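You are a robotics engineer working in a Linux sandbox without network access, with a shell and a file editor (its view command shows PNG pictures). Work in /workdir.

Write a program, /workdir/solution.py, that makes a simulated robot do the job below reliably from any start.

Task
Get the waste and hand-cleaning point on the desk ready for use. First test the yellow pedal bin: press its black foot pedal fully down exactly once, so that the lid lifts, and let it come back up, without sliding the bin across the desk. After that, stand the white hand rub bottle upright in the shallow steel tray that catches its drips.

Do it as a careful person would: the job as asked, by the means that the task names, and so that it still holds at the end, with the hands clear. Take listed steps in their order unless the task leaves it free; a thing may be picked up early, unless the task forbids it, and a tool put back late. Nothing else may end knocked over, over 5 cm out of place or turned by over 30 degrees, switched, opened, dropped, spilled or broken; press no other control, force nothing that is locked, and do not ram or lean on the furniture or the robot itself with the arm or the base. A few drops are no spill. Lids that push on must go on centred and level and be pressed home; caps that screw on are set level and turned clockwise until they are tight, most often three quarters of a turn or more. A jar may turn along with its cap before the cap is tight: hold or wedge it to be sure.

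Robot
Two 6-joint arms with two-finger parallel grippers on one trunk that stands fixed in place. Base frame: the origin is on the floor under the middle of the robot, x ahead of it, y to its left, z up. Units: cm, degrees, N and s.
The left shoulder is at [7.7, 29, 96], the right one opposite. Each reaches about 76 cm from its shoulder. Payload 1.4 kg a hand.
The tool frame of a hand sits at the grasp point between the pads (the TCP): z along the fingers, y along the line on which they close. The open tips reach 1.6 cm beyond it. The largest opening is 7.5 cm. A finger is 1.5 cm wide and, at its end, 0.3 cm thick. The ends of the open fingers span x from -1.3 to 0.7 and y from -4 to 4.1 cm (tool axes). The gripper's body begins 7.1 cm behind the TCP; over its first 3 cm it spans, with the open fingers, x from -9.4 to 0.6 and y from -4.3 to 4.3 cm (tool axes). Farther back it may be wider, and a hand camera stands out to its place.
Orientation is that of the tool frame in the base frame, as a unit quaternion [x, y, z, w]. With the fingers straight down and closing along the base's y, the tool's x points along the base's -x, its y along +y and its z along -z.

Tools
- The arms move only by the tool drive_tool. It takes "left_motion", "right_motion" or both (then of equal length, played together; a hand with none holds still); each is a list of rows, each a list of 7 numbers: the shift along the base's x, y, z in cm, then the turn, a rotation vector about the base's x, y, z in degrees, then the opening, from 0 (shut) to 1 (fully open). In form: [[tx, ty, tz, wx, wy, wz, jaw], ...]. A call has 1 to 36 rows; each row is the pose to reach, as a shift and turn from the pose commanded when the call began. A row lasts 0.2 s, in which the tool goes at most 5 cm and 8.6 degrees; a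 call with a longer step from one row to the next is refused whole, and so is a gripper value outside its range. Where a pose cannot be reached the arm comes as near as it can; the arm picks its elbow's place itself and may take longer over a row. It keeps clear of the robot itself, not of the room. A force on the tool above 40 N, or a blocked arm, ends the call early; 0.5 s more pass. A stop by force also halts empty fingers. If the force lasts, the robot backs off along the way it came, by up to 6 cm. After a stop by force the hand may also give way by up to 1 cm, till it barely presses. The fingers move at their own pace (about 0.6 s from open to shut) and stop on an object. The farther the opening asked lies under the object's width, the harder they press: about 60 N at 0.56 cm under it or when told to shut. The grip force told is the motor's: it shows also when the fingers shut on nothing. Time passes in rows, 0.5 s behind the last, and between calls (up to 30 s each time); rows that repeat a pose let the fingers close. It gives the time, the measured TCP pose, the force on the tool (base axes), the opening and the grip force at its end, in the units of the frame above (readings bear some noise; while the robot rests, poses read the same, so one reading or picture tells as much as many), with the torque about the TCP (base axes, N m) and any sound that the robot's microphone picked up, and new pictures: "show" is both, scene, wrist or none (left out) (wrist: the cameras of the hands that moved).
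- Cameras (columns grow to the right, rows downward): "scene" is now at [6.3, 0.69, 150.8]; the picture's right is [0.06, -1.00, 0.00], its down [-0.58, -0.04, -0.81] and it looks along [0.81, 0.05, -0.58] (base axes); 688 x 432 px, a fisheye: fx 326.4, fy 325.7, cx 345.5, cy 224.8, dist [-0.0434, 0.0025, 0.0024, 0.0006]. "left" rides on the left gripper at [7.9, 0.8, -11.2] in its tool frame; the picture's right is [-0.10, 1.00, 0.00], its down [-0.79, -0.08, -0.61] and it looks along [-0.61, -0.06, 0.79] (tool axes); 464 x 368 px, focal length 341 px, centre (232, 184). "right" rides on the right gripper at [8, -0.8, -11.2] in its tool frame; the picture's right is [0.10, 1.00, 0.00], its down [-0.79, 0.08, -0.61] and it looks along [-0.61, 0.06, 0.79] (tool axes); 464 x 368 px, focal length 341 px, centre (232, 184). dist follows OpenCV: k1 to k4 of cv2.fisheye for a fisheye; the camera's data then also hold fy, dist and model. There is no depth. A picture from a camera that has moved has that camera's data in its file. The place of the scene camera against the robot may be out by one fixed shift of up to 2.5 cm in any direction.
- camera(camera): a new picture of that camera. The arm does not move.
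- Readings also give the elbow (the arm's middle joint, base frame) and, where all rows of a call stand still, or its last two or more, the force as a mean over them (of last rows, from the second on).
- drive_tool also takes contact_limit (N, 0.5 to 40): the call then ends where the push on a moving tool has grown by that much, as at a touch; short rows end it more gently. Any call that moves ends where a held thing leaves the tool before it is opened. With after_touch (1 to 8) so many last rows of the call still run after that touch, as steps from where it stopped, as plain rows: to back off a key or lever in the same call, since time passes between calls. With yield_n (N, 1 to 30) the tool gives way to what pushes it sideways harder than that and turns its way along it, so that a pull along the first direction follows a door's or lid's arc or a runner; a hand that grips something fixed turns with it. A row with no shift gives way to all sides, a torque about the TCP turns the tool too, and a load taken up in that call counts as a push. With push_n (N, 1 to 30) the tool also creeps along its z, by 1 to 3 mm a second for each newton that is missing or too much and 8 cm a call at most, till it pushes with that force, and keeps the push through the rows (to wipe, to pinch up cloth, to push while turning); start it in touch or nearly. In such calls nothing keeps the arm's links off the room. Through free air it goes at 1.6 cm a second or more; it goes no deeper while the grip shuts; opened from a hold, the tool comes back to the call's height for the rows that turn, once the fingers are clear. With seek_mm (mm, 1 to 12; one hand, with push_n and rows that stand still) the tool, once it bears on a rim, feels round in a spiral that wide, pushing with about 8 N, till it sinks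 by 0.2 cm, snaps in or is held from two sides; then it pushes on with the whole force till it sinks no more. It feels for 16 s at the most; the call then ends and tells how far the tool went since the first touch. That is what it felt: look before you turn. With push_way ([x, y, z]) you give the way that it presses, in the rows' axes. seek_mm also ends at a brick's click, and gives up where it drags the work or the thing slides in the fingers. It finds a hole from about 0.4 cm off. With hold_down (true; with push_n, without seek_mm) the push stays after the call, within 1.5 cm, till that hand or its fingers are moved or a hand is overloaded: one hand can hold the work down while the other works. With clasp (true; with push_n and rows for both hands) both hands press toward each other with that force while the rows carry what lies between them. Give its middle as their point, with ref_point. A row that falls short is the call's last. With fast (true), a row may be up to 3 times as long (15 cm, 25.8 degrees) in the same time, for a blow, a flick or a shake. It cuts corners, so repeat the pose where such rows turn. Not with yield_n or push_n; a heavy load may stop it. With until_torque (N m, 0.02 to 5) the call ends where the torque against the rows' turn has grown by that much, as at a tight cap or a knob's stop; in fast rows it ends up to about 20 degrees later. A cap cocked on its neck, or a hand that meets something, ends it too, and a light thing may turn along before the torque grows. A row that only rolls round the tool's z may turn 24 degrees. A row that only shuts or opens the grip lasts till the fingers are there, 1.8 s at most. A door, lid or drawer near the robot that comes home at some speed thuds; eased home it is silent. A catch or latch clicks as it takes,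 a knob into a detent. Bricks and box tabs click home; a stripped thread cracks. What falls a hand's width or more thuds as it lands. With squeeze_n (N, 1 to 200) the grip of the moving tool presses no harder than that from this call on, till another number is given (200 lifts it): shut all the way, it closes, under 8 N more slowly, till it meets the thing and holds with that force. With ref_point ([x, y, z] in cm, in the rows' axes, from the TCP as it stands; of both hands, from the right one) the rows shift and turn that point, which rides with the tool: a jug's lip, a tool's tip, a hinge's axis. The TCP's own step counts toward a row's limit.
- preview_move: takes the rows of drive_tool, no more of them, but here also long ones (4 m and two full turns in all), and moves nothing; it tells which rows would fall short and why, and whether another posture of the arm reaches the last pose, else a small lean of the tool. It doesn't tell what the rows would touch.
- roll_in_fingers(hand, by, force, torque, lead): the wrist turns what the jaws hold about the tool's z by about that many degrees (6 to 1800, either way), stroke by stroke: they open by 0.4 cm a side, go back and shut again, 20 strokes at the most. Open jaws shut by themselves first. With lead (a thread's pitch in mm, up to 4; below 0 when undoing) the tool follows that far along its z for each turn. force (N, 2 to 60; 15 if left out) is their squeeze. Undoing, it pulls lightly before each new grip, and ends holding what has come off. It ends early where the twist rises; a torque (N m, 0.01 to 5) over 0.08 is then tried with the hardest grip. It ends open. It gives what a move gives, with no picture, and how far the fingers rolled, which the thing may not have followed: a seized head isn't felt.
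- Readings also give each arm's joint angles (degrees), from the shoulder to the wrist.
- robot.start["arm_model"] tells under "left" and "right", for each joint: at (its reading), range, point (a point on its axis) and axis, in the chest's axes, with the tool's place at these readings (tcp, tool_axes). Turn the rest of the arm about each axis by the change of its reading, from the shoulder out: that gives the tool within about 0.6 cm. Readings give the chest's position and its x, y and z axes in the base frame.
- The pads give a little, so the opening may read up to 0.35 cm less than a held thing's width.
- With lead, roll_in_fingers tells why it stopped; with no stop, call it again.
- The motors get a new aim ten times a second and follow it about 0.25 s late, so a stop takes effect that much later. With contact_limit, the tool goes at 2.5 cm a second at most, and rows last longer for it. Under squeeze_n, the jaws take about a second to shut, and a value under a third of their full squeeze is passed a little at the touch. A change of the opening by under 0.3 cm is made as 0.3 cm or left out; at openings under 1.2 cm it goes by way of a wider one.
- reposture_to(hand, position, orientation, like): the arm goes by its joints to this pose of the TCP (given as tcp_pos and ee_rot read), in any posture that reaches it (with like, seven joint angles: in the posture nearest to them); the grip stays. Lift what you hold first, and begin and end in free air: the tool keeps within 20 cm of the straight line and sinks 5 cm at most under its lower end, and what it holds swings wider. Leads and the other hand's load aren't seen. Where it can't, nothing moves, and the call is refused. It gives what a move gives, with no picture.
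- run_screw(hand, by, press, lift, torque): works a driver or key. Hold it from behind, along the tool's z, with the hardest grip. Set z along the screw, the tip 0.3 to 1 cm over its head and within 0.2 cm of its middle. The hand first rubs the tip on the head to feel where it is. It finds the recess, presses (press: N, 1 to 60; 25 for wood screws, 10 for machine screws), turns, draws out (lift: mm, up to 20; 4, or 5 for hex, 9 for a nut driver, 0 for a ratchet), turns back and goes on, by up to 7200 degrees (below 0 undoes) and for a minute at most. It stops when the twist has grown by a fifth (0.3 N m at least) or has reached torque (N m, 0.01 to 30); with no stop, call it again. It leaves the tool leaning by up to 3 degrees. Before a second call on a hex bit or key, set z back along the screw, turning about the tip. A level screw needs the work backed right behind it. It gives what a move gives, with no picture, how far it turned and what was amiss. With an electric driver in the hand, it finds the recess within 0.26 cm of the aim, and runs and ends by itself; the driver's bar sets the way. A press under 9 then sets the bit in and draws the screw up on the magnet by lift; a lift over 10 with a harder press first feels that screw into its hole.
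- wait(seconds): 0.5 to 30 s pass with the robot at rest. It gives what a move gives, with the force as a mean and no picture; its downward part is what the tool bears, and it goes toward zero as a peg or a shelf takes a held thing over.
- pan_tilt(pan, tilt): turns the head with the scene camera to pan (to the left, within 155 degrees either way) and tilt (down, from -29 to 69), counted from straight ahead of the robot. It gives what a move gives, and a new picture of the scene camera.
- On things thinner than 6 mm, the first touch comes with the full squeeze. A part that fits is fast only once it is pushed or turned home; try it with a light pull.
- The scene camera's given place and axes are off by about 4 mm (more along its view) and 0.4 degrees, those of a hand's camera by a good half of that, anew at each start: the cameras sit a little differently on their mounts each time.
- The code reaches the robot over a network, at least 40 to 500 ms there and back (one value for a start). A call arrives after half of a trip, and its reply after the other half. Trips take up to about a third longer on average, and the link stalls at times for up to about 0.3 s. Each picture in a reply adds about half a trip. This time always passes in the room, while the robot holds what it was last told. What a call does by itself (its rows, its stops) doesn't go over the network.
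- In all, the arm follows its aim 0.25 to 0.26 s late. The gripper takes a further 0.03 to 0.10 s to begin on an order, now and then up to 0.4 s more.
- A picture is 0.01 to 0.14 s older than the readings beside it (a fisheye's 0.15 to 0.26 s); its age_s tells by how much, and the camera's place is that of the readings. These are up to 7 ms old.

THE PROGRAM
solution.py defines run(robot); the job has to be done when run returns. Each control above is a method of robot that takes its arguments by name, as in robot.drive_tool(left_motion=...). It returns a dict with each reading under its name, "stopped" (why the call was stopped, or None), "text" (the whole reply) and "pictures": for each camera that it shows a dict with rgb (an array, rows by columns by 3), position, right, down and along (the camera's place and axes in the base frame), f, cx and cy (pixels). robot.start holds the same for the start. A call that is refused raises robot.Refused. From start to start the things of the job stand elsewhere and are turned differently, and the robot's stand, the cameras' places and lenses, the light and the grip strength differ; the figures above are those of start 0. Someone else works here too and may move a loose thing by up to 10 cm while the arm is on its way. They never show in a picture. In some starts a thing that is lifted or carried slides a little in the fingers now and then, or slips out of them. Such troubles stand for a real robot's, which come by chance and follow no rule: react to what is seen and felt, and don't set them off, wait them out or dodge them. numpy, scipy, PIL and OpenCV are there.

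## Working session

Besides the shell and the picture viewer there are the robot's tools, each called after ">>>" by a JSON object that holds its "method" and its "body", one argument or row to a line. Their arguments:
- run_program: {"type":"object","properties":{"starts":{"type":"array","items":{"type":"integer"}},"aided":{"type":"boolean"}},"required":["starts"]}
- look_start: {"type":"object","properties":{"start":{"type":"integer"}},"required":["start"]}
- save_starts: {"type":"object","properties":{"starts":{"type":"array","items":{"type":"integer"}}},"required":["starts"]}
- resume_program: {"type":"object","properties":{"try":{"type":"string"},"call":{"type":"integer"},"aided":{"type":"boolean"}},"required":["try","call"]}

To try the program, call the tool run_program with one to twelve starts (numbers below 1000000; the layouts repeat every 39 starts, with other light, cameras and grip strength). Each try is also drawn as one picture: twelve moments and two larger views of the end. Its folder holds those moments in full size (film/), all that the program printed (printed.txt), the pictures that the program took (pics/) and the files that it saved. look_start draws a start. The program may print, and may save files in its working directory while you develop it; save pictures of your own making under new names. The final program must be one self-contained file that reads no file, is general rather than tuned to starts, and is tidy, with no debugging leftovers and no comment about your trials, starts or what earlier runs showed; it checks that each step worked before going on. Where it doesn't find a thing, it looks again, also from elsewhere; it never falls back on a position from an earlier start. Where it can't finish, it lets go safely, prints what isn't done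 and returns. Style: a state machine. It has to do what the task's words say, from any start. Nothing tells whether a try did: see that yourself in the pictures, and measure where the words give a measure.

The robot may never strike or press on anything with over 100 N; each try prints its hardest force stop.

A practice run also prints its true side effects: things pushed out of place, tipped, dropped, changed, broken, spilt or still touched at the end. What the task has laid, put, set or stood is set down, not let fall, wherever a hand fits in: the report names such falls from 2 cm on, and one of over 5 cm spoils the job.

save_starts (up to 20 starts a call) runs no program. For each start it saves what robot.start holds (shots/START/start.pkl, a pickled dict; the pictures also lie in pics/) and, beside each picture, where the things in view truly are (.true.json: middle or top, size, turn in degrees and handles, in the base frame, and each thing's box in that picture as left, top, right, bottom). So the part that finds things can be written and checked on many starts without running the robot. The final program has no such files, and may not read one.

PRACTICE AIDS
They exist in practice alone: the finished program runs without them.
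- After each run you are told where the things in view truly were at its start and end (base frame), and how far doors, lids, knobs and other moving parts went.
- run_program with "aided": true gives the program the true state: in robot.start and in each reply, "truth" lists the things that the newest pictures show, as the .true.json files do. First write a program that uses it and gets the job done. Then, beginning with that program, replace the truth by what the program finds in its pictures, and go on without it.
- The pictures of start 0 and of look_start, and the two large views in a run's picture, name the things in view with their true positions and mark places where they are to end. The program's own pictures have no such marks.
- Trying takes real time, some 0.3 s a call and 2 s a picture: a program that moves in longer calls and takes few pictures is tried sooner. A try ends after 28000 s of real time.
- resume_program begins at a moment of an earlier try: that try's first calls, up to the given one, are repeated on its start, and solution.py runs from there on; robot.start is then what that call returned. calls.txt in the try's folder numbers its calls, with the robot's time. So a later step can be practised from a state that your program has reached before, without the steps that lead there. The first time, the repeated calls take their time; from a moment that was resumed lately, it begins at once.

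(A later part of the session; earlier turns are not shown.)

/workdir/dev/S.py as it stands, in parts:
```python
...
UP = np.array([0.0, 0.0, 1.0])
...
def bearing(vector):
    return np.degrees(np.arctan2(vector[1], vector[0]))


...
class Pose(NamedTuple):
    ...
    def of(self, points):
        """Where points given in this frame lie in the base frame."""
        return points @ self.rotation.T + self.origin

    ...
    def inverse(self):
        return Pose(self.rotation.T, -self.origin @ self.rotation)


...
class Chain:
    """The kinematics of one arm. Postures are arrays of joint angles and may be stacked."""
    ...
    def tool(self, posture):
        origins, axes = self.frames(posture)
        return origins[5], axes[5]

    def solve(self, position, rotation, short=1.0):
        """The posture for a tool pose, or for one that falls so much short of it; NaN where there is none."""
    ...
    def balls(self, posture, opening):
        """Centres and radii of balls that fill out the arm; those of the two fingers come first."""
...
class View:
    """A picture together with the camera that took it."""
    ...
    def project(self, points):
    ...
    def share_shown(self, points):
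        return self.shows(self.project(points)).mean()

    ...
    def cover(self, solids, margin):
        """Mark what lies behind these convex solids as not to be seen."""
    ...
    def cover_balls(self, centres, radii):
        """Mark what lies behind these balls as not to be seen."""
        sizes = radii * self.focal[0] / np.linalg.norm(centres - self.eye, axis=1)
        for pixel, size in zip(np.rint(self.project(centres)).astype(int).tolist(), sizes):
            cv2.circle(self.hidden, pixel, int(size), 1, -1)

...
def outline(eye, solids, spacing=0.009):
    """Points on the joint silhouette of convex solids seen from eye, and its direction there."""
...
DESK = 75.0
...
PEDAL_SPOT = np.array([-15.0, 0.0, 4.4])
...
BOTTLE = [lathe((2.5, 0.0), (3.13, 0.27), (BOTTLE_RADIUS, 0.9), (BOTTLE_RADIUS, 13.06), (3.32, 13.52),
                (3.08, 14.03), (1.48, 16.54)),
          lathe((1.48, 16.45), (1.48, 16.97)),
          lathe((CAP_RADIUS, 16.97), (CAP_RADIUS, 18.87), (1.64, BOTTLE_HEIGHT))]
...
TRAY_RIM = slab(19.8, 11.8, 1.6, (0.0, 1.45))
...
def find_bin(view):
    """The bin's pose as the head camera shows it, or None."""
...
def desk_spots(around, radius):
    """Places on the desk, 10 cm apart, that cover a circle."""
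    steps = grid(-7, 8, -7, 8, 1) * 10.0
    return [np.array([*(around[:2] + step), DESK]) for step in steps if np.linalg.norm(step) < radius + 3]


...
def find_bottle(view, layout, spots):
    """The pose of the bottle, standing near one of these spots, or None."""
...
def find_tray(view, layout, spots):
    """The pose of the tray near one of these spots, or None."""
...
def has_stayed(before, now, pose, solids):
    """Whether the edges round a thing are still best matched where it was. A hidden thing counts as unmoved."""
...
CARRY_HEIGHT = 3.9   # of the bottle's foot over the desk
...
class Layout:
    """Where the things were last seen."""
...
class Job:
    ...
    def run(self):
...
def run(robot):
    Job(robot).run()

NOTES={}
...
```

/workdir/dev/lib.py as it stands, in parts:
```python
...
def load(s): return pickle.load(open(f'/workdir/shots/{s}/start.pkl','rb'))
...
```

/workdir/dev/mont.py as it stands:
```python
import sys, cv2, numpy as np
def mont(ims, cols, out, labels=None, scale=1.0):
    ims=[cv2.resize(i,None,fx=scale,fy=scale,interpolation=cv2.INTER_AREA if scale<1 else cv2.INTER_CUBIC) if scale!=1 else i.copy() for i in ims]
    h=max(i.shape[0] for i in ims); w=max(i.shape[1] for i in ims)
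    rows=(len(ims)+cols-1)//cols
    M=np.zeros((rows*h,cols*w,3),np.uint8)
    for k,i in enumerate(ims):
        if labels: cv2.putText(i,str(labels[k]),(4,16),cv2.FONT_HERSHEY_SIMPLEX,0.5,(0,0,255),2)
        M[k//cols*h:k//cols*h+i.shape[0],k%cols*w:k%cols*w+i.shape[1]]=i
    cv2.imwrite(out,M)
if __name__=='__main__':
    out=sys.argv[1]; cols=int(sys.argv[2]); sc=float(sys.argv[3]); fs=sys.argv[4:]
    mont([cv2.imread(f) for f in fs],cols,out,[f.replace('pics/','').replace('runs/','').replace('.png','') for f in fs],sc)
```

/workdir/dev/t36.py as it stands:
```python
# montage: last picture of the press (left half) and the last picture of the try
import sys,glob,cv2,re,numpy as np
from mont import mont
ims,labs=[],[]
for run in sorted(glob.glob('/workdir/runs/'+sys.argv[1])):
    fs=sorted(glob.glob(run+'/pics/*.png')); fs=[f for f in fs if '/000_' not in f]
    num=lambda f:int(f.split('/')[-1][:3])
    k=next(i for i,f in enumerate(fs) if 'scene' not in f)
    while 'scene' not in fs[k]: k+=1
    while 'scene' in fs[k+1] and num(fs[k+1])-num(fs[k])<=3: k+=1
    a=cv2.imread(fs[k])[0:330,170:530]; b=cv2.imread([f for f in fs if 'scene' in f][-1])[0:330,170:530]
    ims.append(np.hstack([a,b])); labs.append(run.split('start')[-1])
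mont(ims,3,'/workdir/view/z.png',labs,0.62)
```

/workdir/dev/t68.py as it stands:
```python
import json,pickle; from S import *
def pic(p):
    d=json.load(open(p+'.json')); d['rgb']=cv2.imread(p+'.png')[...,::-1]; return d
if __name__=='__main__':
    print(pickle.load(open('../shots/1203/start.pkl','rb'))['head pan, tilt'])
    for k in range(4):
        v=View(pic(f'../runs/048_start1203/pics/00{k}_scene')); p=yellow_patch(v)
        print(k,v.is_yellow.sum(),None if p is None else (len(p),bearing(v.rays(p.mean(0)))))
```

```bash
cd /workdir; ls runs/056_start390049; python3 dev/t36.py '056_*'
```

```text
calls.txt
film
film.png
pics
printed.txt
solution.py
```

View /workdir/view/z.png

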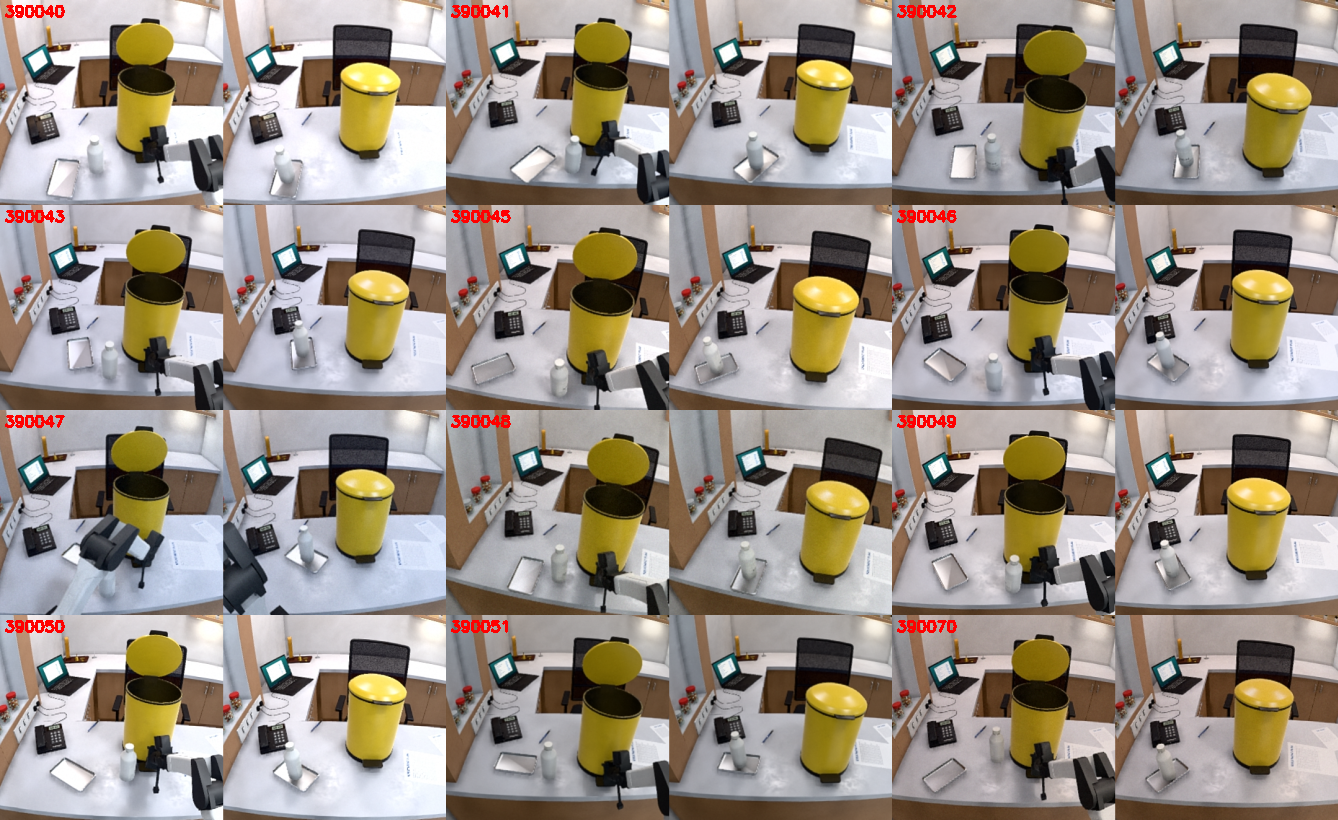

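>>> {"method": "run_program", "body": {
  "starts": [390052,390053,390054,390055,390056,390057,390058,390059,390060,390061,390062,390063]
}}

```text
start 390052: the program ran to its end; ended at 136 s after 85 calls; force stops 0; side effects: none; picture: runs/057_start390052/film.png
truly, at the start (base frame, cm): soiled waste bin pedal middle [55.4, -24.6, 78.9], turned to -0.0 degrees (shut 0.0, open 6.0); hand rub bottle middle [64.4, -7.0, 84.5], turned 168.0 degrees; instrument tray top [65.8, 13.2, 75.3], turned 122.0 degrees; instrument tray middle [65.8, 13.2, 75.9], turned 122.0 degrees
truly, at the end (base frame, cm): soiled waste bin pedal middle [55.4, -24.6, 78.9], turned to -0.0 degrees (shut 0.0, open 6.0); hand rub bottle middle [66.8, 15.8, 84.9], turned -168.0 degrees
truly, parts that move: soiled waste bin pedal turns from 0 (shut) to 6 (open) degrees: -0 at the start, -0 to 6.5 on the way, -0 at the end; soiled waste bin lid turns from 0 (shut) to 94 (open) degrees: -0 at the start, -0 to 31.3 on the way, -0 at the end

start 390053: the program ran to its end; ended at 130 s after 84 calls; force stops 0; side effects: none; picture: runs/057_start390053/film.png
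truly, at the start (base frame, cm): soiled waste bin pedal middle [74.2, -13.1, 78.9], turned to -0.0 degrees (shut 0.0, open 6.0); hand rub bottle middle [64.0, 0.2, 84.5], turned 86.0 degrees; instrument tray top [72.7, 17.7, 75.3], turned 22.0 degrees
truly, at the end (base frame, cm): soiled waste bin pedal middle [74.2, -13.1, 78.9], turned to -0.0 degrees (shut 0.0, open 6.0); hand rub bottle middle [74.2, 18.9, 84.9], turned 94.0 degrees; instrument tray top [72.7, 17.7, 75.3], turned 22.0 degrees
truly, parts that move: soiled waste bin pedal turns from 0 (shut) to 6 (open) degrees: -0 at the start, -0 to 6.5 on the way, -0 at the end; soiled waste bin lid turns from 0 (shut) to 94 (open) degrees: -0 at the start, -0 to 34.7 on the way, -0 at the end

start 390054: the program ran to its end; ended at 120 s after 80 calls; force stops 0; side effects: none; picture: runs/057_start390054/film.png
truly, at the start (base frame, cm): soiled waste bin pedal middle [63.9, -5.1, 78.9], turned to -0.0 degrees (shut 0.0, open 6.0); hand rub bottle middle [55.8, 6.7, 84.5], turned 49.0 degrees; instrument tray top [61.2, 34.0, 75.3], turned -179.0 degrees; instrument tray middle [61.2, 34.0, 75.9], turned -179.0 degrees
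truly, at the end (base frame, cm): soiled waste bin pedal middle [63.9, -5.1, 78.9], turned to -0.0 degrees (shut 0.0, open 6.0); hand rub bottle middle [60.8, 32.6, 84.9], turned 69.0 degrees
truly, parts that move: soiled waste bin pedal turns from 0 (shut) to 6 (open) degrees: -0 at the start, -0 to 6.5 on the way, -0 at the end; soiled waste bin lid turns from 0 (shut) to 94 (open) degrees: -0 at the start, -0 to 39.3 on the way, -0 at the end

start 390055: the program ran to its end; ended at 196 s after 101 calls; force stops 0; side effects: none; picture: runs/057_start390055/film.png
truly, at the start (base frame, cm): soiled waste bin pedal middle [60.5, -6.9, 78.9], turned to -0.0 degrees (shut 0.0, open 6.0); hand rub bottle middle [55.3, 8.2, 84.5], turned 145.0 degrees; instrument tray top [62.1, 27.9, 75.3], turned 76.0 degrees; instrument tray middle [62.1, 27.9, 75.9], turned 76.0 degrees
truly, at the end (base frame, cm): soiled waste bin pedal middle [60.5, -6.9, 78.9], turned to -0.0 degrees (shut 0.0, open 6.0); hand rub bottle middle [62.0, 27.7, 84.9], turned 170.0 degrees
truly, parts that move: soiled waste bin pedal turns from 0 (shut) to 6 (open) degrees: -0 at the start, -0 to 6.5 on the way, -0 at the end; soiled waste bin lid turns from 0 (shut) to 94 (open) degrees: -0 at the start, -0 to 39.2 on the way, -0 at the end; desk phone nine key slides from 0 (shut) to 2 (open) mm: -0 at the start, -0 to -0 on the way, -0 at the end
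CARRY_BOTTLE: the left arm stopped: stopped in row 5 (left hand): the held thing left the tool; the commanded pose is now the measured one

start 390056: the program ran to its end; ended at 149 s after 76 calls; force stops 0; side effects: none; picture: runs/057_start390056/film.png
truly, at the start (base frame, cm): soiled waste bin pedal middle [56.3, -13.2, 78.9], turned to -0.0 degrees (shut 0.0, open 6.0); hand rub bottle middle [54.7, 4.4, 84.5], turned 10.0 degrees; instrument tray top [60.4, 17.4, 75.3], turned -8.0 degrees; instrument tray middle [60.4, 17.4, 75.9], turned -8.0 degrees
truly, at the end (base frame, cm): soiled waste bin pedal middle [56.3, -13.2, 78.9], turned to -0.0 degrees (shut 0.0, open 6.0); hand rub bottle middle [60.7, 17.4, 84.9], turned 21.0 degrees
truly, parts that move: soiled waste bin pedal turns from 0 (shut) to 6 (open) degrees: -0 at the start, -0 to 6.5 on the way, -0 at the end; soiled waste bin lid turns from 0 (shut) to 94 (open) degrees: -0 at the start, -0 to 22.3 on the way, -0 at the end; desk phone nine key slides from 0 (shut) to 2 (open) mm: -0 at the start, -0 to -0 on the way, -0 at the end

start 390057: the program ran to its end; ended at 135 s after 84 calls; force stops 0; side effects: none; picture: runs/057_start390057/film.png
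truly, at the start (base frame, cm): soiled waste bin pedal middle [63.3, -9.1, 78.9], turned to -0.0 degrees (shut 0.0, open 6.0); hand rub bottle middle [57.2, 6.0, 84.5], turned -58.0 degrees; instrument tray middle [60.2, 31.2, 75.9], turned 148.0 degrees
truly, at the end (base frame, cm): soiled waste bin pedal middle [63.3, -9.1, 78.9], turned to -0.0 degrees (shut 0.0, open 6.0); hand rub bottle middle [60.4, 31.4, 84.9], turned -31.0 degrees; instrument tray top [60.2, 31.2, 75.3], turned 148.0 degrees
truly, parts that move: soiled waste bin pedal turns from 0 (shut) to 6 (open) degrees: -0 at the start, -0 to 6.5 on the way, -0 at the end; soiled waste bin lid turns from 0 (shut) to 94 (open) degrees: -0 at the start, -0 to 27.5 on the way, -0 at the end; desk phone zero key slides from 0 (shut) to 2 (open) mm: -0 at the start, -0 to -0 on the way, -0 at the end; desk phone nine key slides from 0 (shut) to 2 (open) mm: -0 at the start, -0 to -0 on the way, -0 at the end; cove light switch turns from -9 (shut) to 9 (open) degrees: 9 at the start, 9 to 9 on the way, 9 at the end

start 390058: the program ran to its end; ended at 131 s after 81 calls; force stops 0; side effects: none; picture: runs/057_start390058/film.png
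truly, at the start (base frame, cm): soiled waste bin pedal middle [51.9, -23.3, 78.9], turned to -0.0 degrees (shut 0.0, open 6.0); hand rub bottle middle [57.0, -4.4, 84.5], turned 48.0 degrees; instrument tray top [61.1, 13.8, 75.3], turned 42.0 degrees; instrument tray middle [61.1, 13.8, 75.9], turned 42.0 degrees
truly, at the end (base frame, cm): soiled waste bin pedal middle [51.9, -23.3, 78.9], turned to -0.0 degrees (shut 0.0, open 6.0); hand rub bottle middle [61.2, 13.8, 84.9], turned 69.0 degrees
truly, parts that move: soiled waste bin pedal turns from 0 (shut) to 6 (open) degrees: -0 at the start, -0 to 6.5 on the way, -0 at the end; soiled waste bin lid turns from 0 (shut) to 94 (open) degrees: -0 at the start, -0 to 35.2 on the way, -0 at the end

start 390059: the program ran to its end; ended at 128 s after 81 calls; force stops 0; side effects: none; picture: runs/057_start390059/film.png
truly, at the start (base frame, cm): soiled waste bin pedal middle [66.0, -18.4, 78.9], turned to -0.0 degrees (shut 0.0, open 6.0); hand rub bottle middle [59.3, -2.7, 84.5], turned 137.0 degrees; instrument tray top [68.0, 24.9, 75.3], turned 24.0 degrees
truly, at the end (base frame, cm): soiled waste bin pedal middle [66.0, -18.4, 78.9], turned to -0.0 degrees (shut 0.0, open 6.0); hand rub bottle middle [68.3, 25.1, 84.9], turned 165.0 degrees; instrument tray top [68.0, 24.9, 75.3], turned 24.0 degrees
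truly, parts that move: soiled waste bin pedal turns from 0 (shut) to 6 (open) degrees: -0 at the start, -0 to 6.5 on the way, -0 at the end; soiled waste bin lid turns from 0 (shut) to 94 (open) degrees: -0 at the start, -0 to 18 on the way, -0 at the end

start 390060: the program ran to its end; ended at 164 s after 95 calls; force stops 0; side effects: none; picture: runs/057_start390060/film.png
truly, at the start (base frame, cm): soiled waste bin pedal middle [62.4, -7.7, 78.9], turned to -0.0 degrees (shut 0.0, open 6.0); hand rub bottle middle [57.7, 10.1, 84.5], turned -75.0 degrees; instrument tray top [55.1, 24.3, 75.3], turned 180.0 degrees; instrument tray middle [55.1, 24.3, 75.9], turned 180.0 degrees
truly, at the end (base frame, cm): soiled waste bin pedal middle [62.4, -7.7, 78.9], turned to -0.0 degrees (shut 0.0, open 6.0); hand rub bottle middle [55.2, 24.8, 84.9], turned -59.0 degrees
truly, parts that move: soiled waste bin pedal turns from 0 (shut) to 6 (open) degrees: -0 at the start, -0 to 6.5 on the way, -0 at the end; soiled waste bin lid turns from 0 (shut) to 94 (open) degrees: -0 at the start, -0 to 27.9 on the way, -0 at the end
LIFT_BOTTLE: the left arm stopped: stopped in row 5 (left hand): the held thing left the tool; the commanded pose is now the measured one

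start 390061: the program ran to its end; ended at 135 s after 76 calls; force stops 0; side effects: none; picture: runs/057_start390061/film.png
truly, at the start (base frame, cm): soiled waste bin pedal middle [65.4, -16.0, 78.9], turned to -0.0 degrees (shut 0.0, open 6.0); hand rub bottle middle [57.5, 3.5, 84.5], turned 44.0 degrees; instrument tray middle [65.0, 29.0, 75.9], turned -11.0 degrees
truly, at the end (base frame, cm): soiled waste bin pedal middle [65.4, -16.0, 78.9], turned to -0.0 degrees (shut 0.0, open 6.0); hand rub bottle middle [65.0, 28.5, 84.9], turned 70.0 degrees
truly, parts that move: soiled waste bin pedal turns from 0 (shut) to 6 (open) degrees: -0 at the start, -0 to 6.5 on the way, -0 at the end; soiled waste bin lid turns from 0 (shut) to 94 (open) degrees: -0 at the start, -0 to 40.5 on the way, -0 at the end; wall spot switch turns from -9 (shut) to 9 (open) degrees: 9 at the start, 9 to 9 on the way, 9 at the end

start 390062: the program ran to its end; ended at 121 s after 75 calls; force stops 0; side effects: none; picture: runs/057_start390062/film.png
truly, at the start (base frame, cm): soiled waste bin pedal middle [63.0, -17.9, 78.9], turned to -0.0 degrees (shut 0.0, open 6.0); hand rub bottle middle [52.2, -0.2, 84.5], turned -153.0 degrees; instrument tray top [50.8, 19.1, 75.3], turned -95.0 degrees; instrument tray middle [50.8, 19.1, 75.9], turned -95.0 degrees
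truly, at the end (base frame, cm): soiled waste bin pedal middle [63.0, -17.9, 78.9], turned to -0.0 degrees (shut 0.0, open 6.0); hand rub bottle middle [50.6, 18.9, 84.9], turned -131.0 degrees
truly, parts that move: soiled waste bin pedal turns from 0 (shut) to 6 (open) degrees: -0 at the start, -0 to 6.5 on the way, -0 at the end; soiled waste bin lid turns from 0 (shut) to 94 (open) degrees: -0 at the start, -0 to 22 on the way, -0 at the end; desk phone zero key slides from 0 (shut) to 2 (open) mm: -0 at the start, -0 to -0 on the way, -0 at the end; desk phone nine key slides from 0 (shut) to 2 (open) mm: -0 at the start, -0 to -0 on the way, -0 at the end

start 390063: the program ran to its end; ended at 149 s after 76 calls; force stops 0; side effects: none; picture: runs/057_start390063/film.png
truly, at the start (base frame, cm): soiled waste bin pedal middle [64.4, -26.4, 78.9], turned to -0.0 degrees (shut 0.0, open 6.0); hand rub bottle middle [61.5, -12.8, 84.5], turned 35.0 degrees; instrument tray top [67.5, 11.2, 75.3], turned 177.0 degrees; instrument tray middle [67.5, 11.2, 75.9], turned 177.0 degrees
truly, at the end (base frame, cm): soiled waste bin pedal middle [64.4, -26.4, 78.9], turned to -0.0 degrees (shut 0.0, open 6.0); hand rub bottle middle [67.8, 11.7, 84.9], turned 58.0 degrees; instrument tray top [67.5, 11.2, 75.3], turned 177.0 degrees
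truly, parts that move: soiled waste bin pedal turns from 0 (shut) to 6 (open) degrees: -0 at the start, -0 to 6.5 on the way, -0 at the end; soiled waste bin lid turns from 0 (shut) to 94 (open) degrees: -0 at the start, -0 to 16.2 on the way, -0 at the end
```

```bash
cd /workdir; python3 dev/t36.py '057_*'; cut -c1-150 runs/057_start390052/calls.txt | tail -40; ls runs/057_start390052/pics | tail -20
```

```text
46 85.2 s camera
47 87.5 s drive_tool
48 87.6 s camera
49 89.6 s drive_tool
50 90.7 s drive_tool
51 90.8 s camera
52 92.2 s drive_tool
53 92.4 s camera
54 95.1 s drive_tool
55 95.2 s camera
56 98.6 s drive_tool
57 100.4 s drive_tool
58 101.7 s drive_tool
59 102.9 s drive_tool
60 103.1 s camera
61 105.3 s drive_tool
62 106.6 s drive_tool
63 107.6 s drive_tool
64 107.8 s camera
65 108.3 s camera
66 110.0 s drive_tool
67 111.3 s drive_tool
68 112.3 s drive_tool
69 113.6 s drive_tool
70 113.7 s camera
71 114.3 s camera
72 116.1 s drive_tool
73 117.5 s drive_tool
74 119.0 s drive_tool
75 121.8 s drive_tool
76 122.0 s camera
77 123.8 s drive_tool
78 126.0 s drive_tool
79 127.8 s drive_tool
80 133.3 s drive_tool
81 133.5 s camera
82 134.8 s camera
83 135.1 s camera
84 135.3 s camera
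85 135.8 s camera
078_left.json
078_left.png
079_scene.json
079_scene.png
084_left.json
084_left.png
085_scene.json
085_scene.png
091_scene.json
091_scene.png
097_scene.json
097_scene.png
098_scene.json
098_scene.png
099_scene.json
099_scene.png
100_scene.json
100_scene.png
101_scene.json
101_scene.png
```

View /workdir/view/z.png

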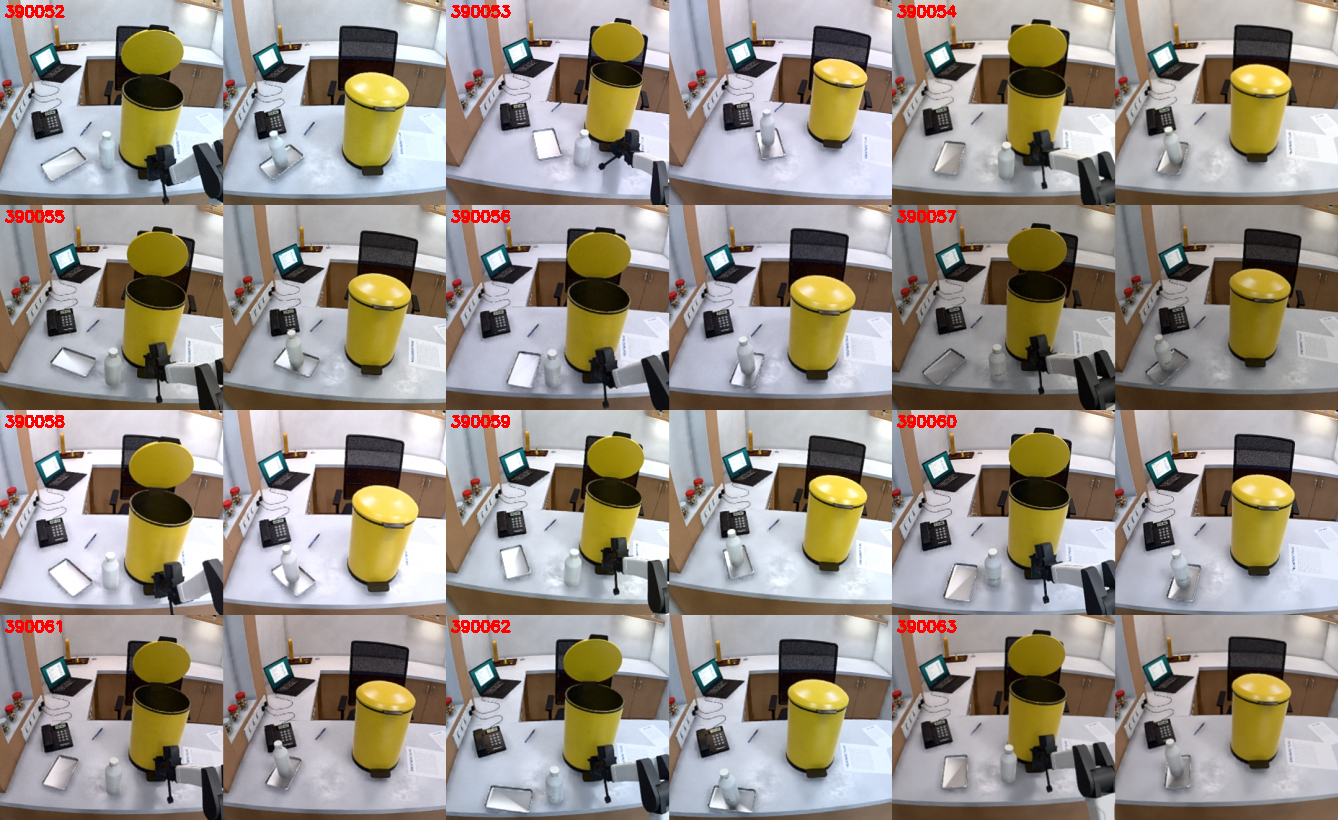

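View /workdir/runs/057_start390052/film.png

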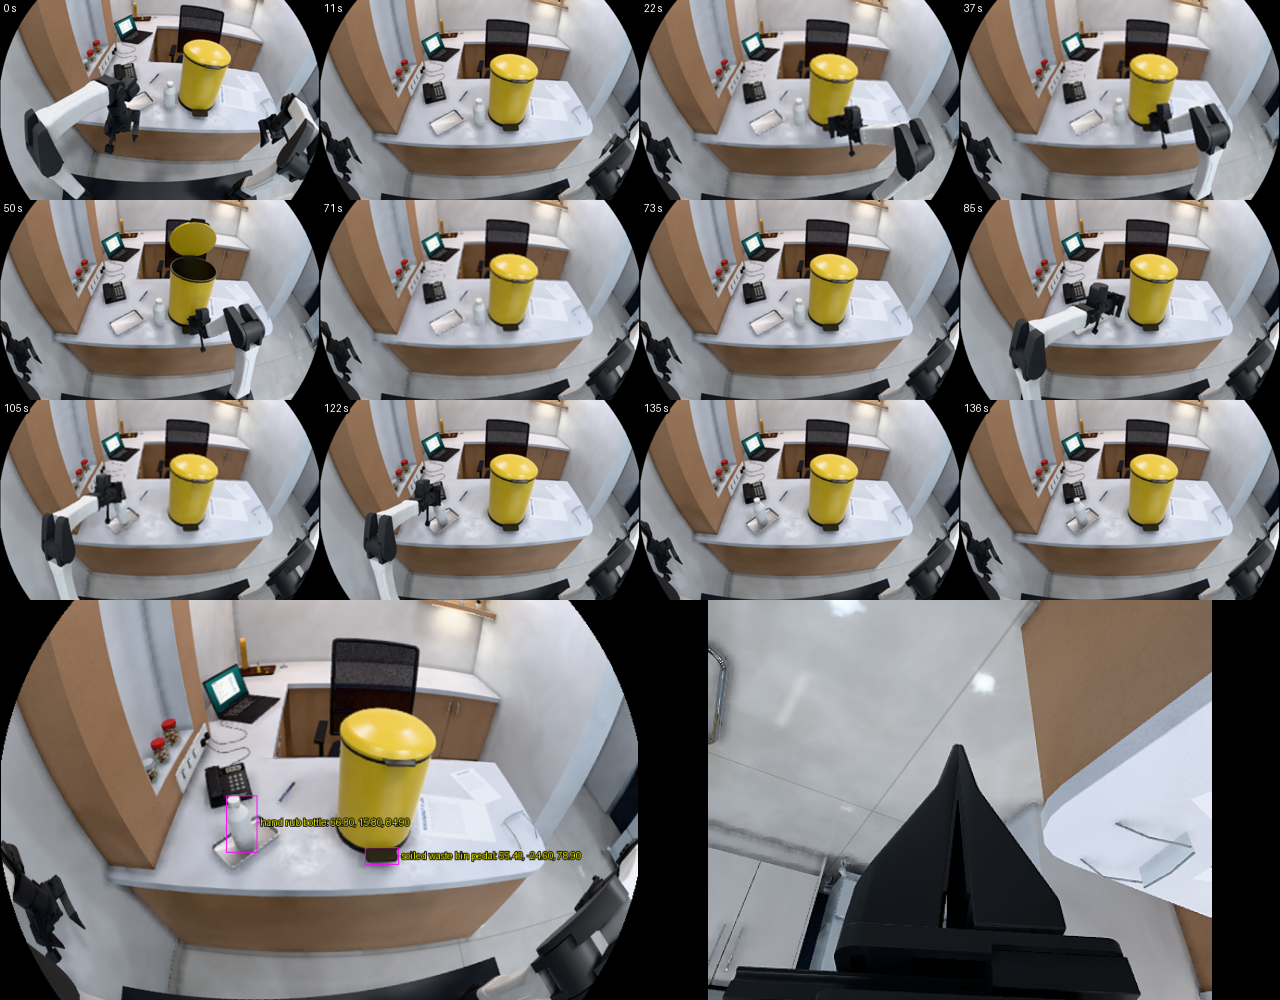

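```bash
cd /workdir && ls dev | tr '\n' ' '; echo; cat dev/t74.py; for s in 390052 390053 390054; do echo; echo $s; ls runs/057_start$s/pics | grep png | tr '\n' ' '; done; echo; cat runs/057_start390052/pics/079_scene.json
```

```text
S.py S_old.py build.py cands.pkl cands2.pkl caps.pkl caps_r.pkl e1.py ed.py fall_c.pkl fall_d.pkl fall_new.pkl fallen.pkl final_040.py final_047.py final_052.py final_056.py h_drop.py h_fake.py h_hide.py h_log.py h_modes.py h_press.py h_resume.py h_stop.py kin0.py lib.py logs.py lying.pkl mk.sh mont.py shifts.pkl show.py sl.py src src_bak1 src_bak2 src_bak3 src_bak4 src_bak5 src_bak6 src_bak7 src_bak8 st.py stand.pkl stats.py t1.py t10.py t11.py t12.py t13.py t14.py t15.py t16.py t17.py t18.py t19.py t2.py t20.py t21.py t22.py t23.py t24.py t25.py t26.py t27.py t28.py t29.py t3.py t30.py t31.py t32.py t33.py t34.py t35.py t36.py t37.py t38.py t39.py t4.py t40.py t41.py t42.py t43.py t44.py t45.py t46.py t47.py t48.py t49.py t5.py t50.py t51.py t52.py t53.py t54.py t55.py t56.py t57.py t58.py t59.py t6.py t60.py t61.py t62.py t63.py t64.py t65.py t66.py t67.py t68.py t69.py t7.py t70.py t71.py t72.py t73.py t74.py t8.py t9.py tl.py vis.py x1.py x2.py x3.py x4.py xbase.py 
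from t68 import *
import S; from mont import mont
np.set_printoptions(precision=2,suppress=True,linewidth=200)
ims=[]
for n in ('006','008'):
    S.note=lambda *a,**k:None
    p=pic(f'../runs/054_start390037/pics/{n}_scene'); L=Layout(); b=find_bin(View(p)); sh=(DESK-b.origin[2])*UP; v=View(p,sh); L.bin=b._replace(origin=b.origin+sh); H=[]
    S.note=lambda t,**k: H.extend(k['fits']); find_bottle(v,L,desk_spots(L.bin.of(PEDAL_SPOT),60)); H.sort(key=lambda h:-h[0])
    print([(round(float(h[0]),2),h[1].origin[:2],shading_match(v,h[1].origin[None])) for h in H[:3]])
    x,y=np.rint(v.project(H[0][1].of(9*UP))).astype(int); im=cv2.resize(p['rgb'][y-40:y+40,x-40:x+40,::-1],None,fx=4,fy=4,interpolation=cv2.INTER_CUBIC); ims.append(im.copy())
    for u in v.project(outline(v.eye,[H[0][1].of(s) for s in BOTTLE])[0]): cv2.circle(im,tuple(np.rint((u-[x-40.5,y-40.5])*4).astype(int).tolist()),1,(0,0,255),-1)
    ims.append(im)
mont(ims,4,'../view/z.png',scale=.8)

390052
000_left.png 000_right.png 000_scene.png 001_scene.png 005_scene.png 006_scene.png 007_scene.png 008_scene.png 011_scene.png 013_right.png 016_right.png 018_right.png 035_scene.png 037_scene.png 039_scene.png 049_scene.png 050_scene.png 051_scene.png 052_scene.png 053_scene.png 056_scene.png 057_left.png 059_left.png 063_left.png 065_scene.png 067_left.png 073_left.png 078_left.png 079_scene.png 084_left.png 085_scene.png 091_scene.png 097_scene.png 098_scene.png 099_scene.png 100_scene.png 101_scene.png 
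390053
000_left.png 000_right.png 000_scene.png 001_scene.png 005_scene.png 006_scene.png 007_scene.png 008_scene.png 011_scene.png 013_right.png 017_right.png 019_right.png 034_scene.png 036_scene.png 038_scene.png 040_scene.png 050_scene.png 051_scene.png 052_scene.png 053_scene.png 054_scene.png 057_scene.png 058_left.png 060_left.png 065_left.png 067_left.png 072_scene.png 074_left.png 079_left.png 083_left.png 084_scene.png 090_scene.png 096_scene.png 097_scene.png 098_scene.png 099_scene.png 100_scene.png 
390054
000_left.png 000_right.png 000_scene.png 001_scene.png 005_scene.png 006_scene.png 007_scene.png 008_scene.png 011_scene.png 013_right.png 017_right.png 019_right.png 033_scene.png 035_scene.png 037_scene.png 047_scene.png 048_scene.png 049_scene.png 050_scene.png 051_scene.png 054_scene.png 055_left.png 057_left.png 062_left.png 066_scene.png 068_left.png 073_left.png 078_left.png 079_scene.png 085_scene.png 091_scene.png 092_scene.png 093_scene.png 094_scene.png 095_scene.png 
{"position": [5.35, -1.09, 149.05], "right": [-0.1101, -0.9939, 0.0], "down": [-0.7025, 0.0778, -0.7074], "along": [0.7031, -0.0779, -0.7068], "f": 326.4, "cx": 345.5, "cy": 224.8, "fy": 325.7, "dist": [-0.0434, 0.0025, 0.0024, 0.0006], "model": "fisheye", "age_s": 0.232}
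```

```bash
cd /workdir && cat dev/t68.py | head -30; cat dev/mk.sh; cat dev/build.py; cat dev/mont.py; cat dev/h_log.py; cat dev/logs.py; cat dev/t61.py
```

```text
import json,pickle; from S import *
def pic(p):
    d=json.load(open(p+'.json')); d['rgb']=cv2.imread(p+'.png')[...,::-1]; return d
if __name__=='__main__':
    print(pickle.load(open('../shots/1203/start.pkl','rb'))['head pan, tilt'])
    for k in range(4):
        v=View(pic(f'../runs/048_start1203/pics/00{k}_scene')); p=yellow_patch(v)
        print(k,v.is_yellow.sum(),None if p is None else (len(p),bearing(v.rays(p.mean(0)))))
#!/bin/bash
cd /workdir; cat dev/xbase.py dev/$1 | sed "s/^        print(tag,h,'t'/        print(file=open('moves.txt','a'),*(tag,h,'t'/; s/l.get('sound',''))/l.get('sound','')))/" > solution.py
import glob,sys,re
src=''.join(open(f).read() for f in sorted(glob.glob('/workdir/dev/src/*.py')))
open('/workdir/dev/S.py','w').write(src+"\nNOTES={}\ndef note(tag,**k): NOTES[tag]=k\n")
if len(sys.argv)>1:
    if 'final' in sys.argv: src=re.sub(r'(?m)^ *note\(.*\n','',src).rstrip()+'\n'
    open('/workdir/solution.py','w').write(src+''.join('\n\n'+open('/workdir/dev/'+f).read() for f in sys.argv[1:] if f!='final'))
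import sys, cv2, numpy as np
def mont(ims, cols, out, labels=None, scale=1.0):
    ims=[cv2.resize(i,None,fx=scale,fy=scale,interpolation=cv2.INTER_AREA if scale<1 else cv2.INTER_CUBIC) if scale!=1 else i.copy() for i in ims]
    h=max(i.shape[0] for i in ims); w=max(i.shape[1] for i in ims)
    rows=(len(ims)+cols-1)//cols
    M=np.zeros((rows*h,cols*w,3),np.uint8)
    for k,i in enumerate(ims):
        if labels: cv2.putText(i,str(labels[k]),(4,16),cv2.FONT_HERSHEY_SIMPLEX,0.5,(0,0,255),2)
        M[k//cols*h:k//cols*h+i.shape[0],k%cols*w:k%cols*w+i.shape[1]]=i
    cv2.imwrite(out,M)
if __name__=='__main__':
    out=sys.argv[1]; cols=int(sys.argv[2]); sc=float(sys.argv[3]); fs=sys.argv[4:]
    mont([cv2.imread(f) for f in fs],cols,out,[f.replace('pics/','').replace('runs/','').replace('.png','') for f in fs],sc)
import pickle as _pickle
np.set_printoptions(precision=2, suppress=True, linewidth=200)
LOG = []
class _Spy:
    def __init__(s, robot):
        s._r = robot; s.start = robot.start; s.Refused = robot.Refused
        LOG.append(('start', {}, dict(robot.start)))
    def __getattr__(s, name):
        f = getattr(s._r, name)
        def call(**k):
            r = f(**k); LOG.append((name, k, dict(r))); return r
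        return call
def _plain(x): return [_plain(y) for y in x] if isinstance(x, (list, tuple)) else x
def note(tag, **k):
    f = k.pop('fit', None)
    if f is not None: k['trace'] = [(lambda u: u[f.view.shows(u)])(f.trace(i)[1]) for i in range(len(f.parts))]; k['hidden'] = np.packbits(f.view.hidden)
    LOG.append(('note', tag, {a: _plain(b) for a, b in k.items()}))
MOST_SETBACKS = 5
_run = run
def run(robot):
    try: _run(_Spy(robot))
    except Exception as e:
        import traceback; print('CRASH', repr(e)[:150], [(f.name, f.lineno) for f in traceback.extract_tb(e.__traceback__)[-3:]])
    finally: _pickle.dump(LOG, open('log.pkl', 'wb'))
import pickle,glob,numpy as np
def log(run): return pickle.load(open(f'/workdir/runs/{run}/log.pkl','rb'))
def runs(pat): return sorted([p.split('/')[-2] for p in glob.glob(f'/workdir/runs/{pat}/log.pkl')],key=lambda s:(s[:3],int(s.split('start')[1])))
def things(*replies):
    out={}
    for r in replies:
        for t in r.get('truth',[]):
            n=t['name']
            k='pedal' if 'pedal' in n else 'bottle' if 'bottle' in n else 'lid' if 'bin lid' in n else 'tray' if 'instrument tray' in n else n
            if k=='tray': t=dict(t); t['centre']=list(t.get('centre',t.get('top'))[:2])+[75]
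            out[k]=t
    return out
def surveys(pat):
    for run in runs(pat):
        L=log(run); T=things(*[r for n,_,r in L[:8] if n!='note'])
        for i,(n,k,r) in enumerate(L[:8]):
            if n=='pan_tilt': yield run,r,T
# replay each run's own program on its log, collecting sight_bottle's inputs
import os; os.environ['OMP_NUM_THREADS']='1'
import sys,pickle,io,contextlib,tempfile; from logs import *
from multiprocessing import Pool
class Done(BaseException): pass
class Fake:
    class Refused(Exception): pass
    def __init__(s,L): s.L=[x for x in L if x[0]!='note']; s.start=s.L[0][2]; s.i=1
    def __getattr__(s,name):
        def call(**k):
            if s.i>=len(s.L) or s.L[s.i][0]!=name: raise Done
            s.i+=1; s.last=s.L[s.i-1][2]; return s.last
        return call
def collect(run):
    os.chdir(tempfile.mkdtemp()); out=[]; G={'__name__':'m'}
    exec(open(f'/workdir/runs/{run}/solution.py').read(),G); F=Fake(log(run)); real=G['sight_bottle']
    G['note']=lambda *a,**k:None
    def spy(view,expected,play):
        r=real(view,expected,play)
        out.append(dict(run=run,pic=list(F.last['pictures'].values())[0],hidden=view.hidden,expected=tuple(expected),play=play,got=r and tuple(r))); return r
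    G['sight_bottle']=spy
    with contextlib.redirect_stdout(io.StringIO()):
        try: G['_run'](F)
        except Done: pass
    return out
if __name__=='__main__':
    rs=[r for p in ('019*','036*','037*','038*','039*','043*','044*') for r in runs(p)]
    with Pool(2) as p: C=sum(p.map(collect,rs,1),[])
    pickle.dump(C,open('/workdir/dev/caps.pkl','wb'))
    import collections; print(len(rs),len(C),collections.Counter((c['play'],c['got'] is None) for c in C))
```

```bash
cd /workdir/dev && cat > t75.py <<'EOF'
# collect the tray checks (held bottle over tray) of all clean runs -> trays.pkl
import os; os.environ['OMP_NUM_THREADS']='1'
from t68 import *
import S,glob,sys
from multiprocessing import Pool
st=pickle.load(open('../shots/1203/start.pkl','rb'))
def campose(p): return Pose(np.array([p['right'],p['down'],p['along']]).T,np.array(p['position']))
CH={s:Chain(st,s) for s in ('left','right')}
MOUNT={s:Pose(Rotation.from_quat(st[s+'_ee_rot']).as_matrix(),np.array(st[s+'_tcp_pos'])).inverse()@campose(st['pictures'][s]) for s in CH}
def held_view(c):
    v=View(pic(c['now']),c['shift']); ch=CH[c['side']]
    cs,r=ch.balls(c['q'],3.4); v.cover_balls(cs,r+1.5); return v
def collect(run):
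    names=sorted(f[:-4] for f in os.listdir(run+'/pics') if f.endswith('.png'))[3:]
    idx={int(n[:3]):n for n in names}; out=[]; cache={}
    P=lambda k:run+'/pics/'+idx[k]
    for k,n in idx.items():
        if 'scene' in n or 'scene' not in idx.get(k+1,''): continue
        sv=[j for j in idx if j<k and all('scene' in idx.get(j+d,'') for d in range(5)) and j-1 not in idx and j+5 not in idx]
        if not sv: continue
        j=sv[-1]
        if j not in cache:
            L=Layout(); b=find_bin(View(pic(P(j))))
            if b is None: continue
            sh=(DESK-b.origin[2])*UP; L.bin=b._replace(origin=b.origin+sh); spots=desk_spots(L.bin.of(PEDAL_SPOT),60)
            L.bottle=find_bottle(View(pic(P(j+3)),sh),L,spots)
            if L.bottle is None: continue
            L.tray=find_tray(View(pic(P(j+4)),sh),L,spots)
            if L.tray is None: continue
            cache[j]=L,sh
        L,sh=cache[j]; side=n[4:]; tool=campose(pic(P(k)))@MOUNT[side].inverse(); q=CH[side].solve(tool.origin,tool.rotation,3.0)
        if np.isnan(q).any(): continue
        out.append(dict(run=run.split('/')[-1],before=P(j+2),now=P(k+1),shift=sh,side=side,q=q,tray=tuple(L.tray),bottle=tuple(L.bottle),bin=tuple(L.bin),tool=tuple(tool),nth=sum(o['before']==P(j+2) for o in out)))
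    return out
if __name__=='__main__':
    rs=sorted(r for p in sys.argv[1:] for r in glob.glob('../runs/'+p))
    with Pool(2) as p: C=sum(p.map(collect,rs,1),[])
    pickle.dump(C,open('trays.pkl','wb')); print(len(rs),len(C),[(c['run'],c['nth']) for c in C if c['nth']])
EOF
python3 build.py; time python3 t75.py '040_*' '041_*' '047_*' '048_*' '052_*' '053_*' '054_*' '056_*' '057_*'
```

```text
108 99 [('057_start390052', 1)]
real	5m1.780s
user	9m46.424s
sys	0m2.347s
```

```bash
cd /workdir/dev; cat > t76.py <<'EOF'
from t75 import *
from mont import mont
np.set_printoptions(precision=2,suppress=True,linewidth=200)
C=pickle.load(open('trays.pkl','rb'))
def one(c):
    v=held_view(c); tray=Pose(*c['tray']); L=Layout(); L.tray=tray
    L.bottle=Pose(np.eye(3),tray.origin+CARRY_HEIGHT*UP); v.cover(map(L.bottle.of,BOTTLE),3)
    ok=has_stayed(View(pic(c['before']),c['shift']),v,tray,[TRAY_RIM]); n=dict(S.NOTES['stayed'])
    f=find_tray(v,L,desk_spots(tray.origin,12)); H=S.NOTES['scan']['fits']
    off=None if f is None else np.append(((f.origin-tray.origin)@tray.rotation)[:2],(bearing(f.rotation[:,0])-bearing(tray.rotation[:,0])+90)%180-90)
    return c['run'],ok,n,off,H[-1][0],max(h[0] for h in H[:-1]),v.share_shown(tray.of(TRAY_RIM))
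if __name__=='__main__':
    with Pool(2) as p: R=p.map(one,C,1)
    print('still',np.percentile([r[2]['still'] for r in R],[0,5,25,50,100]),'n',np.percentile([r[2]['n'] for r in R],[0,5,25,50,100]))
    for r in R:
        if not r[1] or r[2]['still']<0.6 or r[3] is None or np.abs(r[3][:2]).max()>0.7: print(r[0],r[1],r[2]['n'],np.array([r[2]['still'],r[2]['best']]),r[2]['at'],r[3],np.array(r[4:]))
EOF
time python3 t76.py
```

```text
still [0.33 0.53 0.71 0.74 0.83] n [165.  178.9 201.  214.  251. ]
040_start1167 True 212 [0.51 0.51] [0 0 0] [ 0.08 -0.01  0.4 ] [0.58 0.45 0.75]
040_start1168 True 224 [0.53 0.53] [0 0 0] [ 0.01 -0.04  0.55] [0.65 0.51 0.75]
040_start1178 True 178 [0.59 0.59] [0 0 0] [-0.19 -0.01 -0.13] [0.62 0.34 0.5 ]
047_start1200 True 208 [0.55 0.55] [0 0 0] [ 0.12 -0.01  0.02] [0.67 0.52 0.75]
048_start1206 True 220 [0.49 0.49] [0 0 0] [0.08 0.02 0.42] [0.56 0.43 0.75]
048_start1207 True 200 [0.53 0.53] [0 0 0] [ 0.03  0.04 -0.61] [0.69 0.53 0.75]
054_start390030 True 216 [0.58 0.58] [0 0 0] [ 0.03  0.   -0.2 ] [0.68 0.53 0.83]
054_start390036 True 221 [0.47 0.47] [0 0 0] [-0.09 -0.02  0.25] [0.53 0.35 0.75]
054_start390037 True 201 [0.58 0.58] [0 0 0] [-0.05  0.09 -0.5 ] [0.74 0.49 0.75]
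057_start390052 False 221 [0.45 0.59] [1 2 0] [ 1.32 -1.91  4.94] [0.26 0.38 0.75]
057_start390052 False 240 [0.33 0.57] [1 2 0] None [0.2  0.28 0.78]
real	0m33.962s
user	1m4.128s
sys	0m1.092s
```

```bash
cd /workdir/dev && cat > t77.py <<'EOF'
from t75 import *
from mont import mont
np.set_printoptions(precision=2,suppress=True,linewidth=200)
C=pickle.load(open('trays.pkl','rb')); ims=[];lab=[]
def crop(v,tray,n,also=None):
    x,y=np.rint(v.project(tray.of(3*UP))).astype(int); im=cv2.resize(v.rgb.astype(np.uint8)[y-45:y+45,x-50:x+50,::-1],None,fx=3.2,fy=3.2,interpolation=cv2.INTER_CUBIC)
    for u in v.project(outline(v.eye,[tray.of(TRAY_RIM)],0.02)[0]): cv2.circle(im,tuple(np.rint((u-[x-50.5,y-45.5])*3.2).astype(int).tolist()),1,(0,0,255),-1)
    ims.append(im); lab.append(n)
for run in sys.argv[1:]:
    c=[c for c in C if c['run']==run][0]; tray=Pose(*c['tray']); print(run,'tray',tray.origin,'bottle',c['bottle'][1],'tool',c['tool'][1])
    fs=sorted(f[:-4] for f in glob.glob(f'../runs/{run}/pics/*scene.png'))
    for f in (c['before'],c['now'],fs[-6],fs[-1]): crop(View(pic(f),c['shift']),tray,run[-6:]+' '+f[-9:-6])
mont(ims,4,'../view/z.png',lab)
EOF
python3 t77.py 057_start390052 057_start390053 057_start390054
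```

```text
057_start390052 tray [64.61 13.78 75.  ] bottle [63.2  -6.64 75.  ] tool [66.06 13.62 96.24]
057_start390053 tray [73.42 16.8  75.  ] bottle [64.6  -0.96 75.  ] tool [73.45 17.97 94.55]
057_start390054 tray [61.89 33.53 75.  ] bottle [56.57  5.97 75.  ] tool [61.07 33.23 98.55]
```

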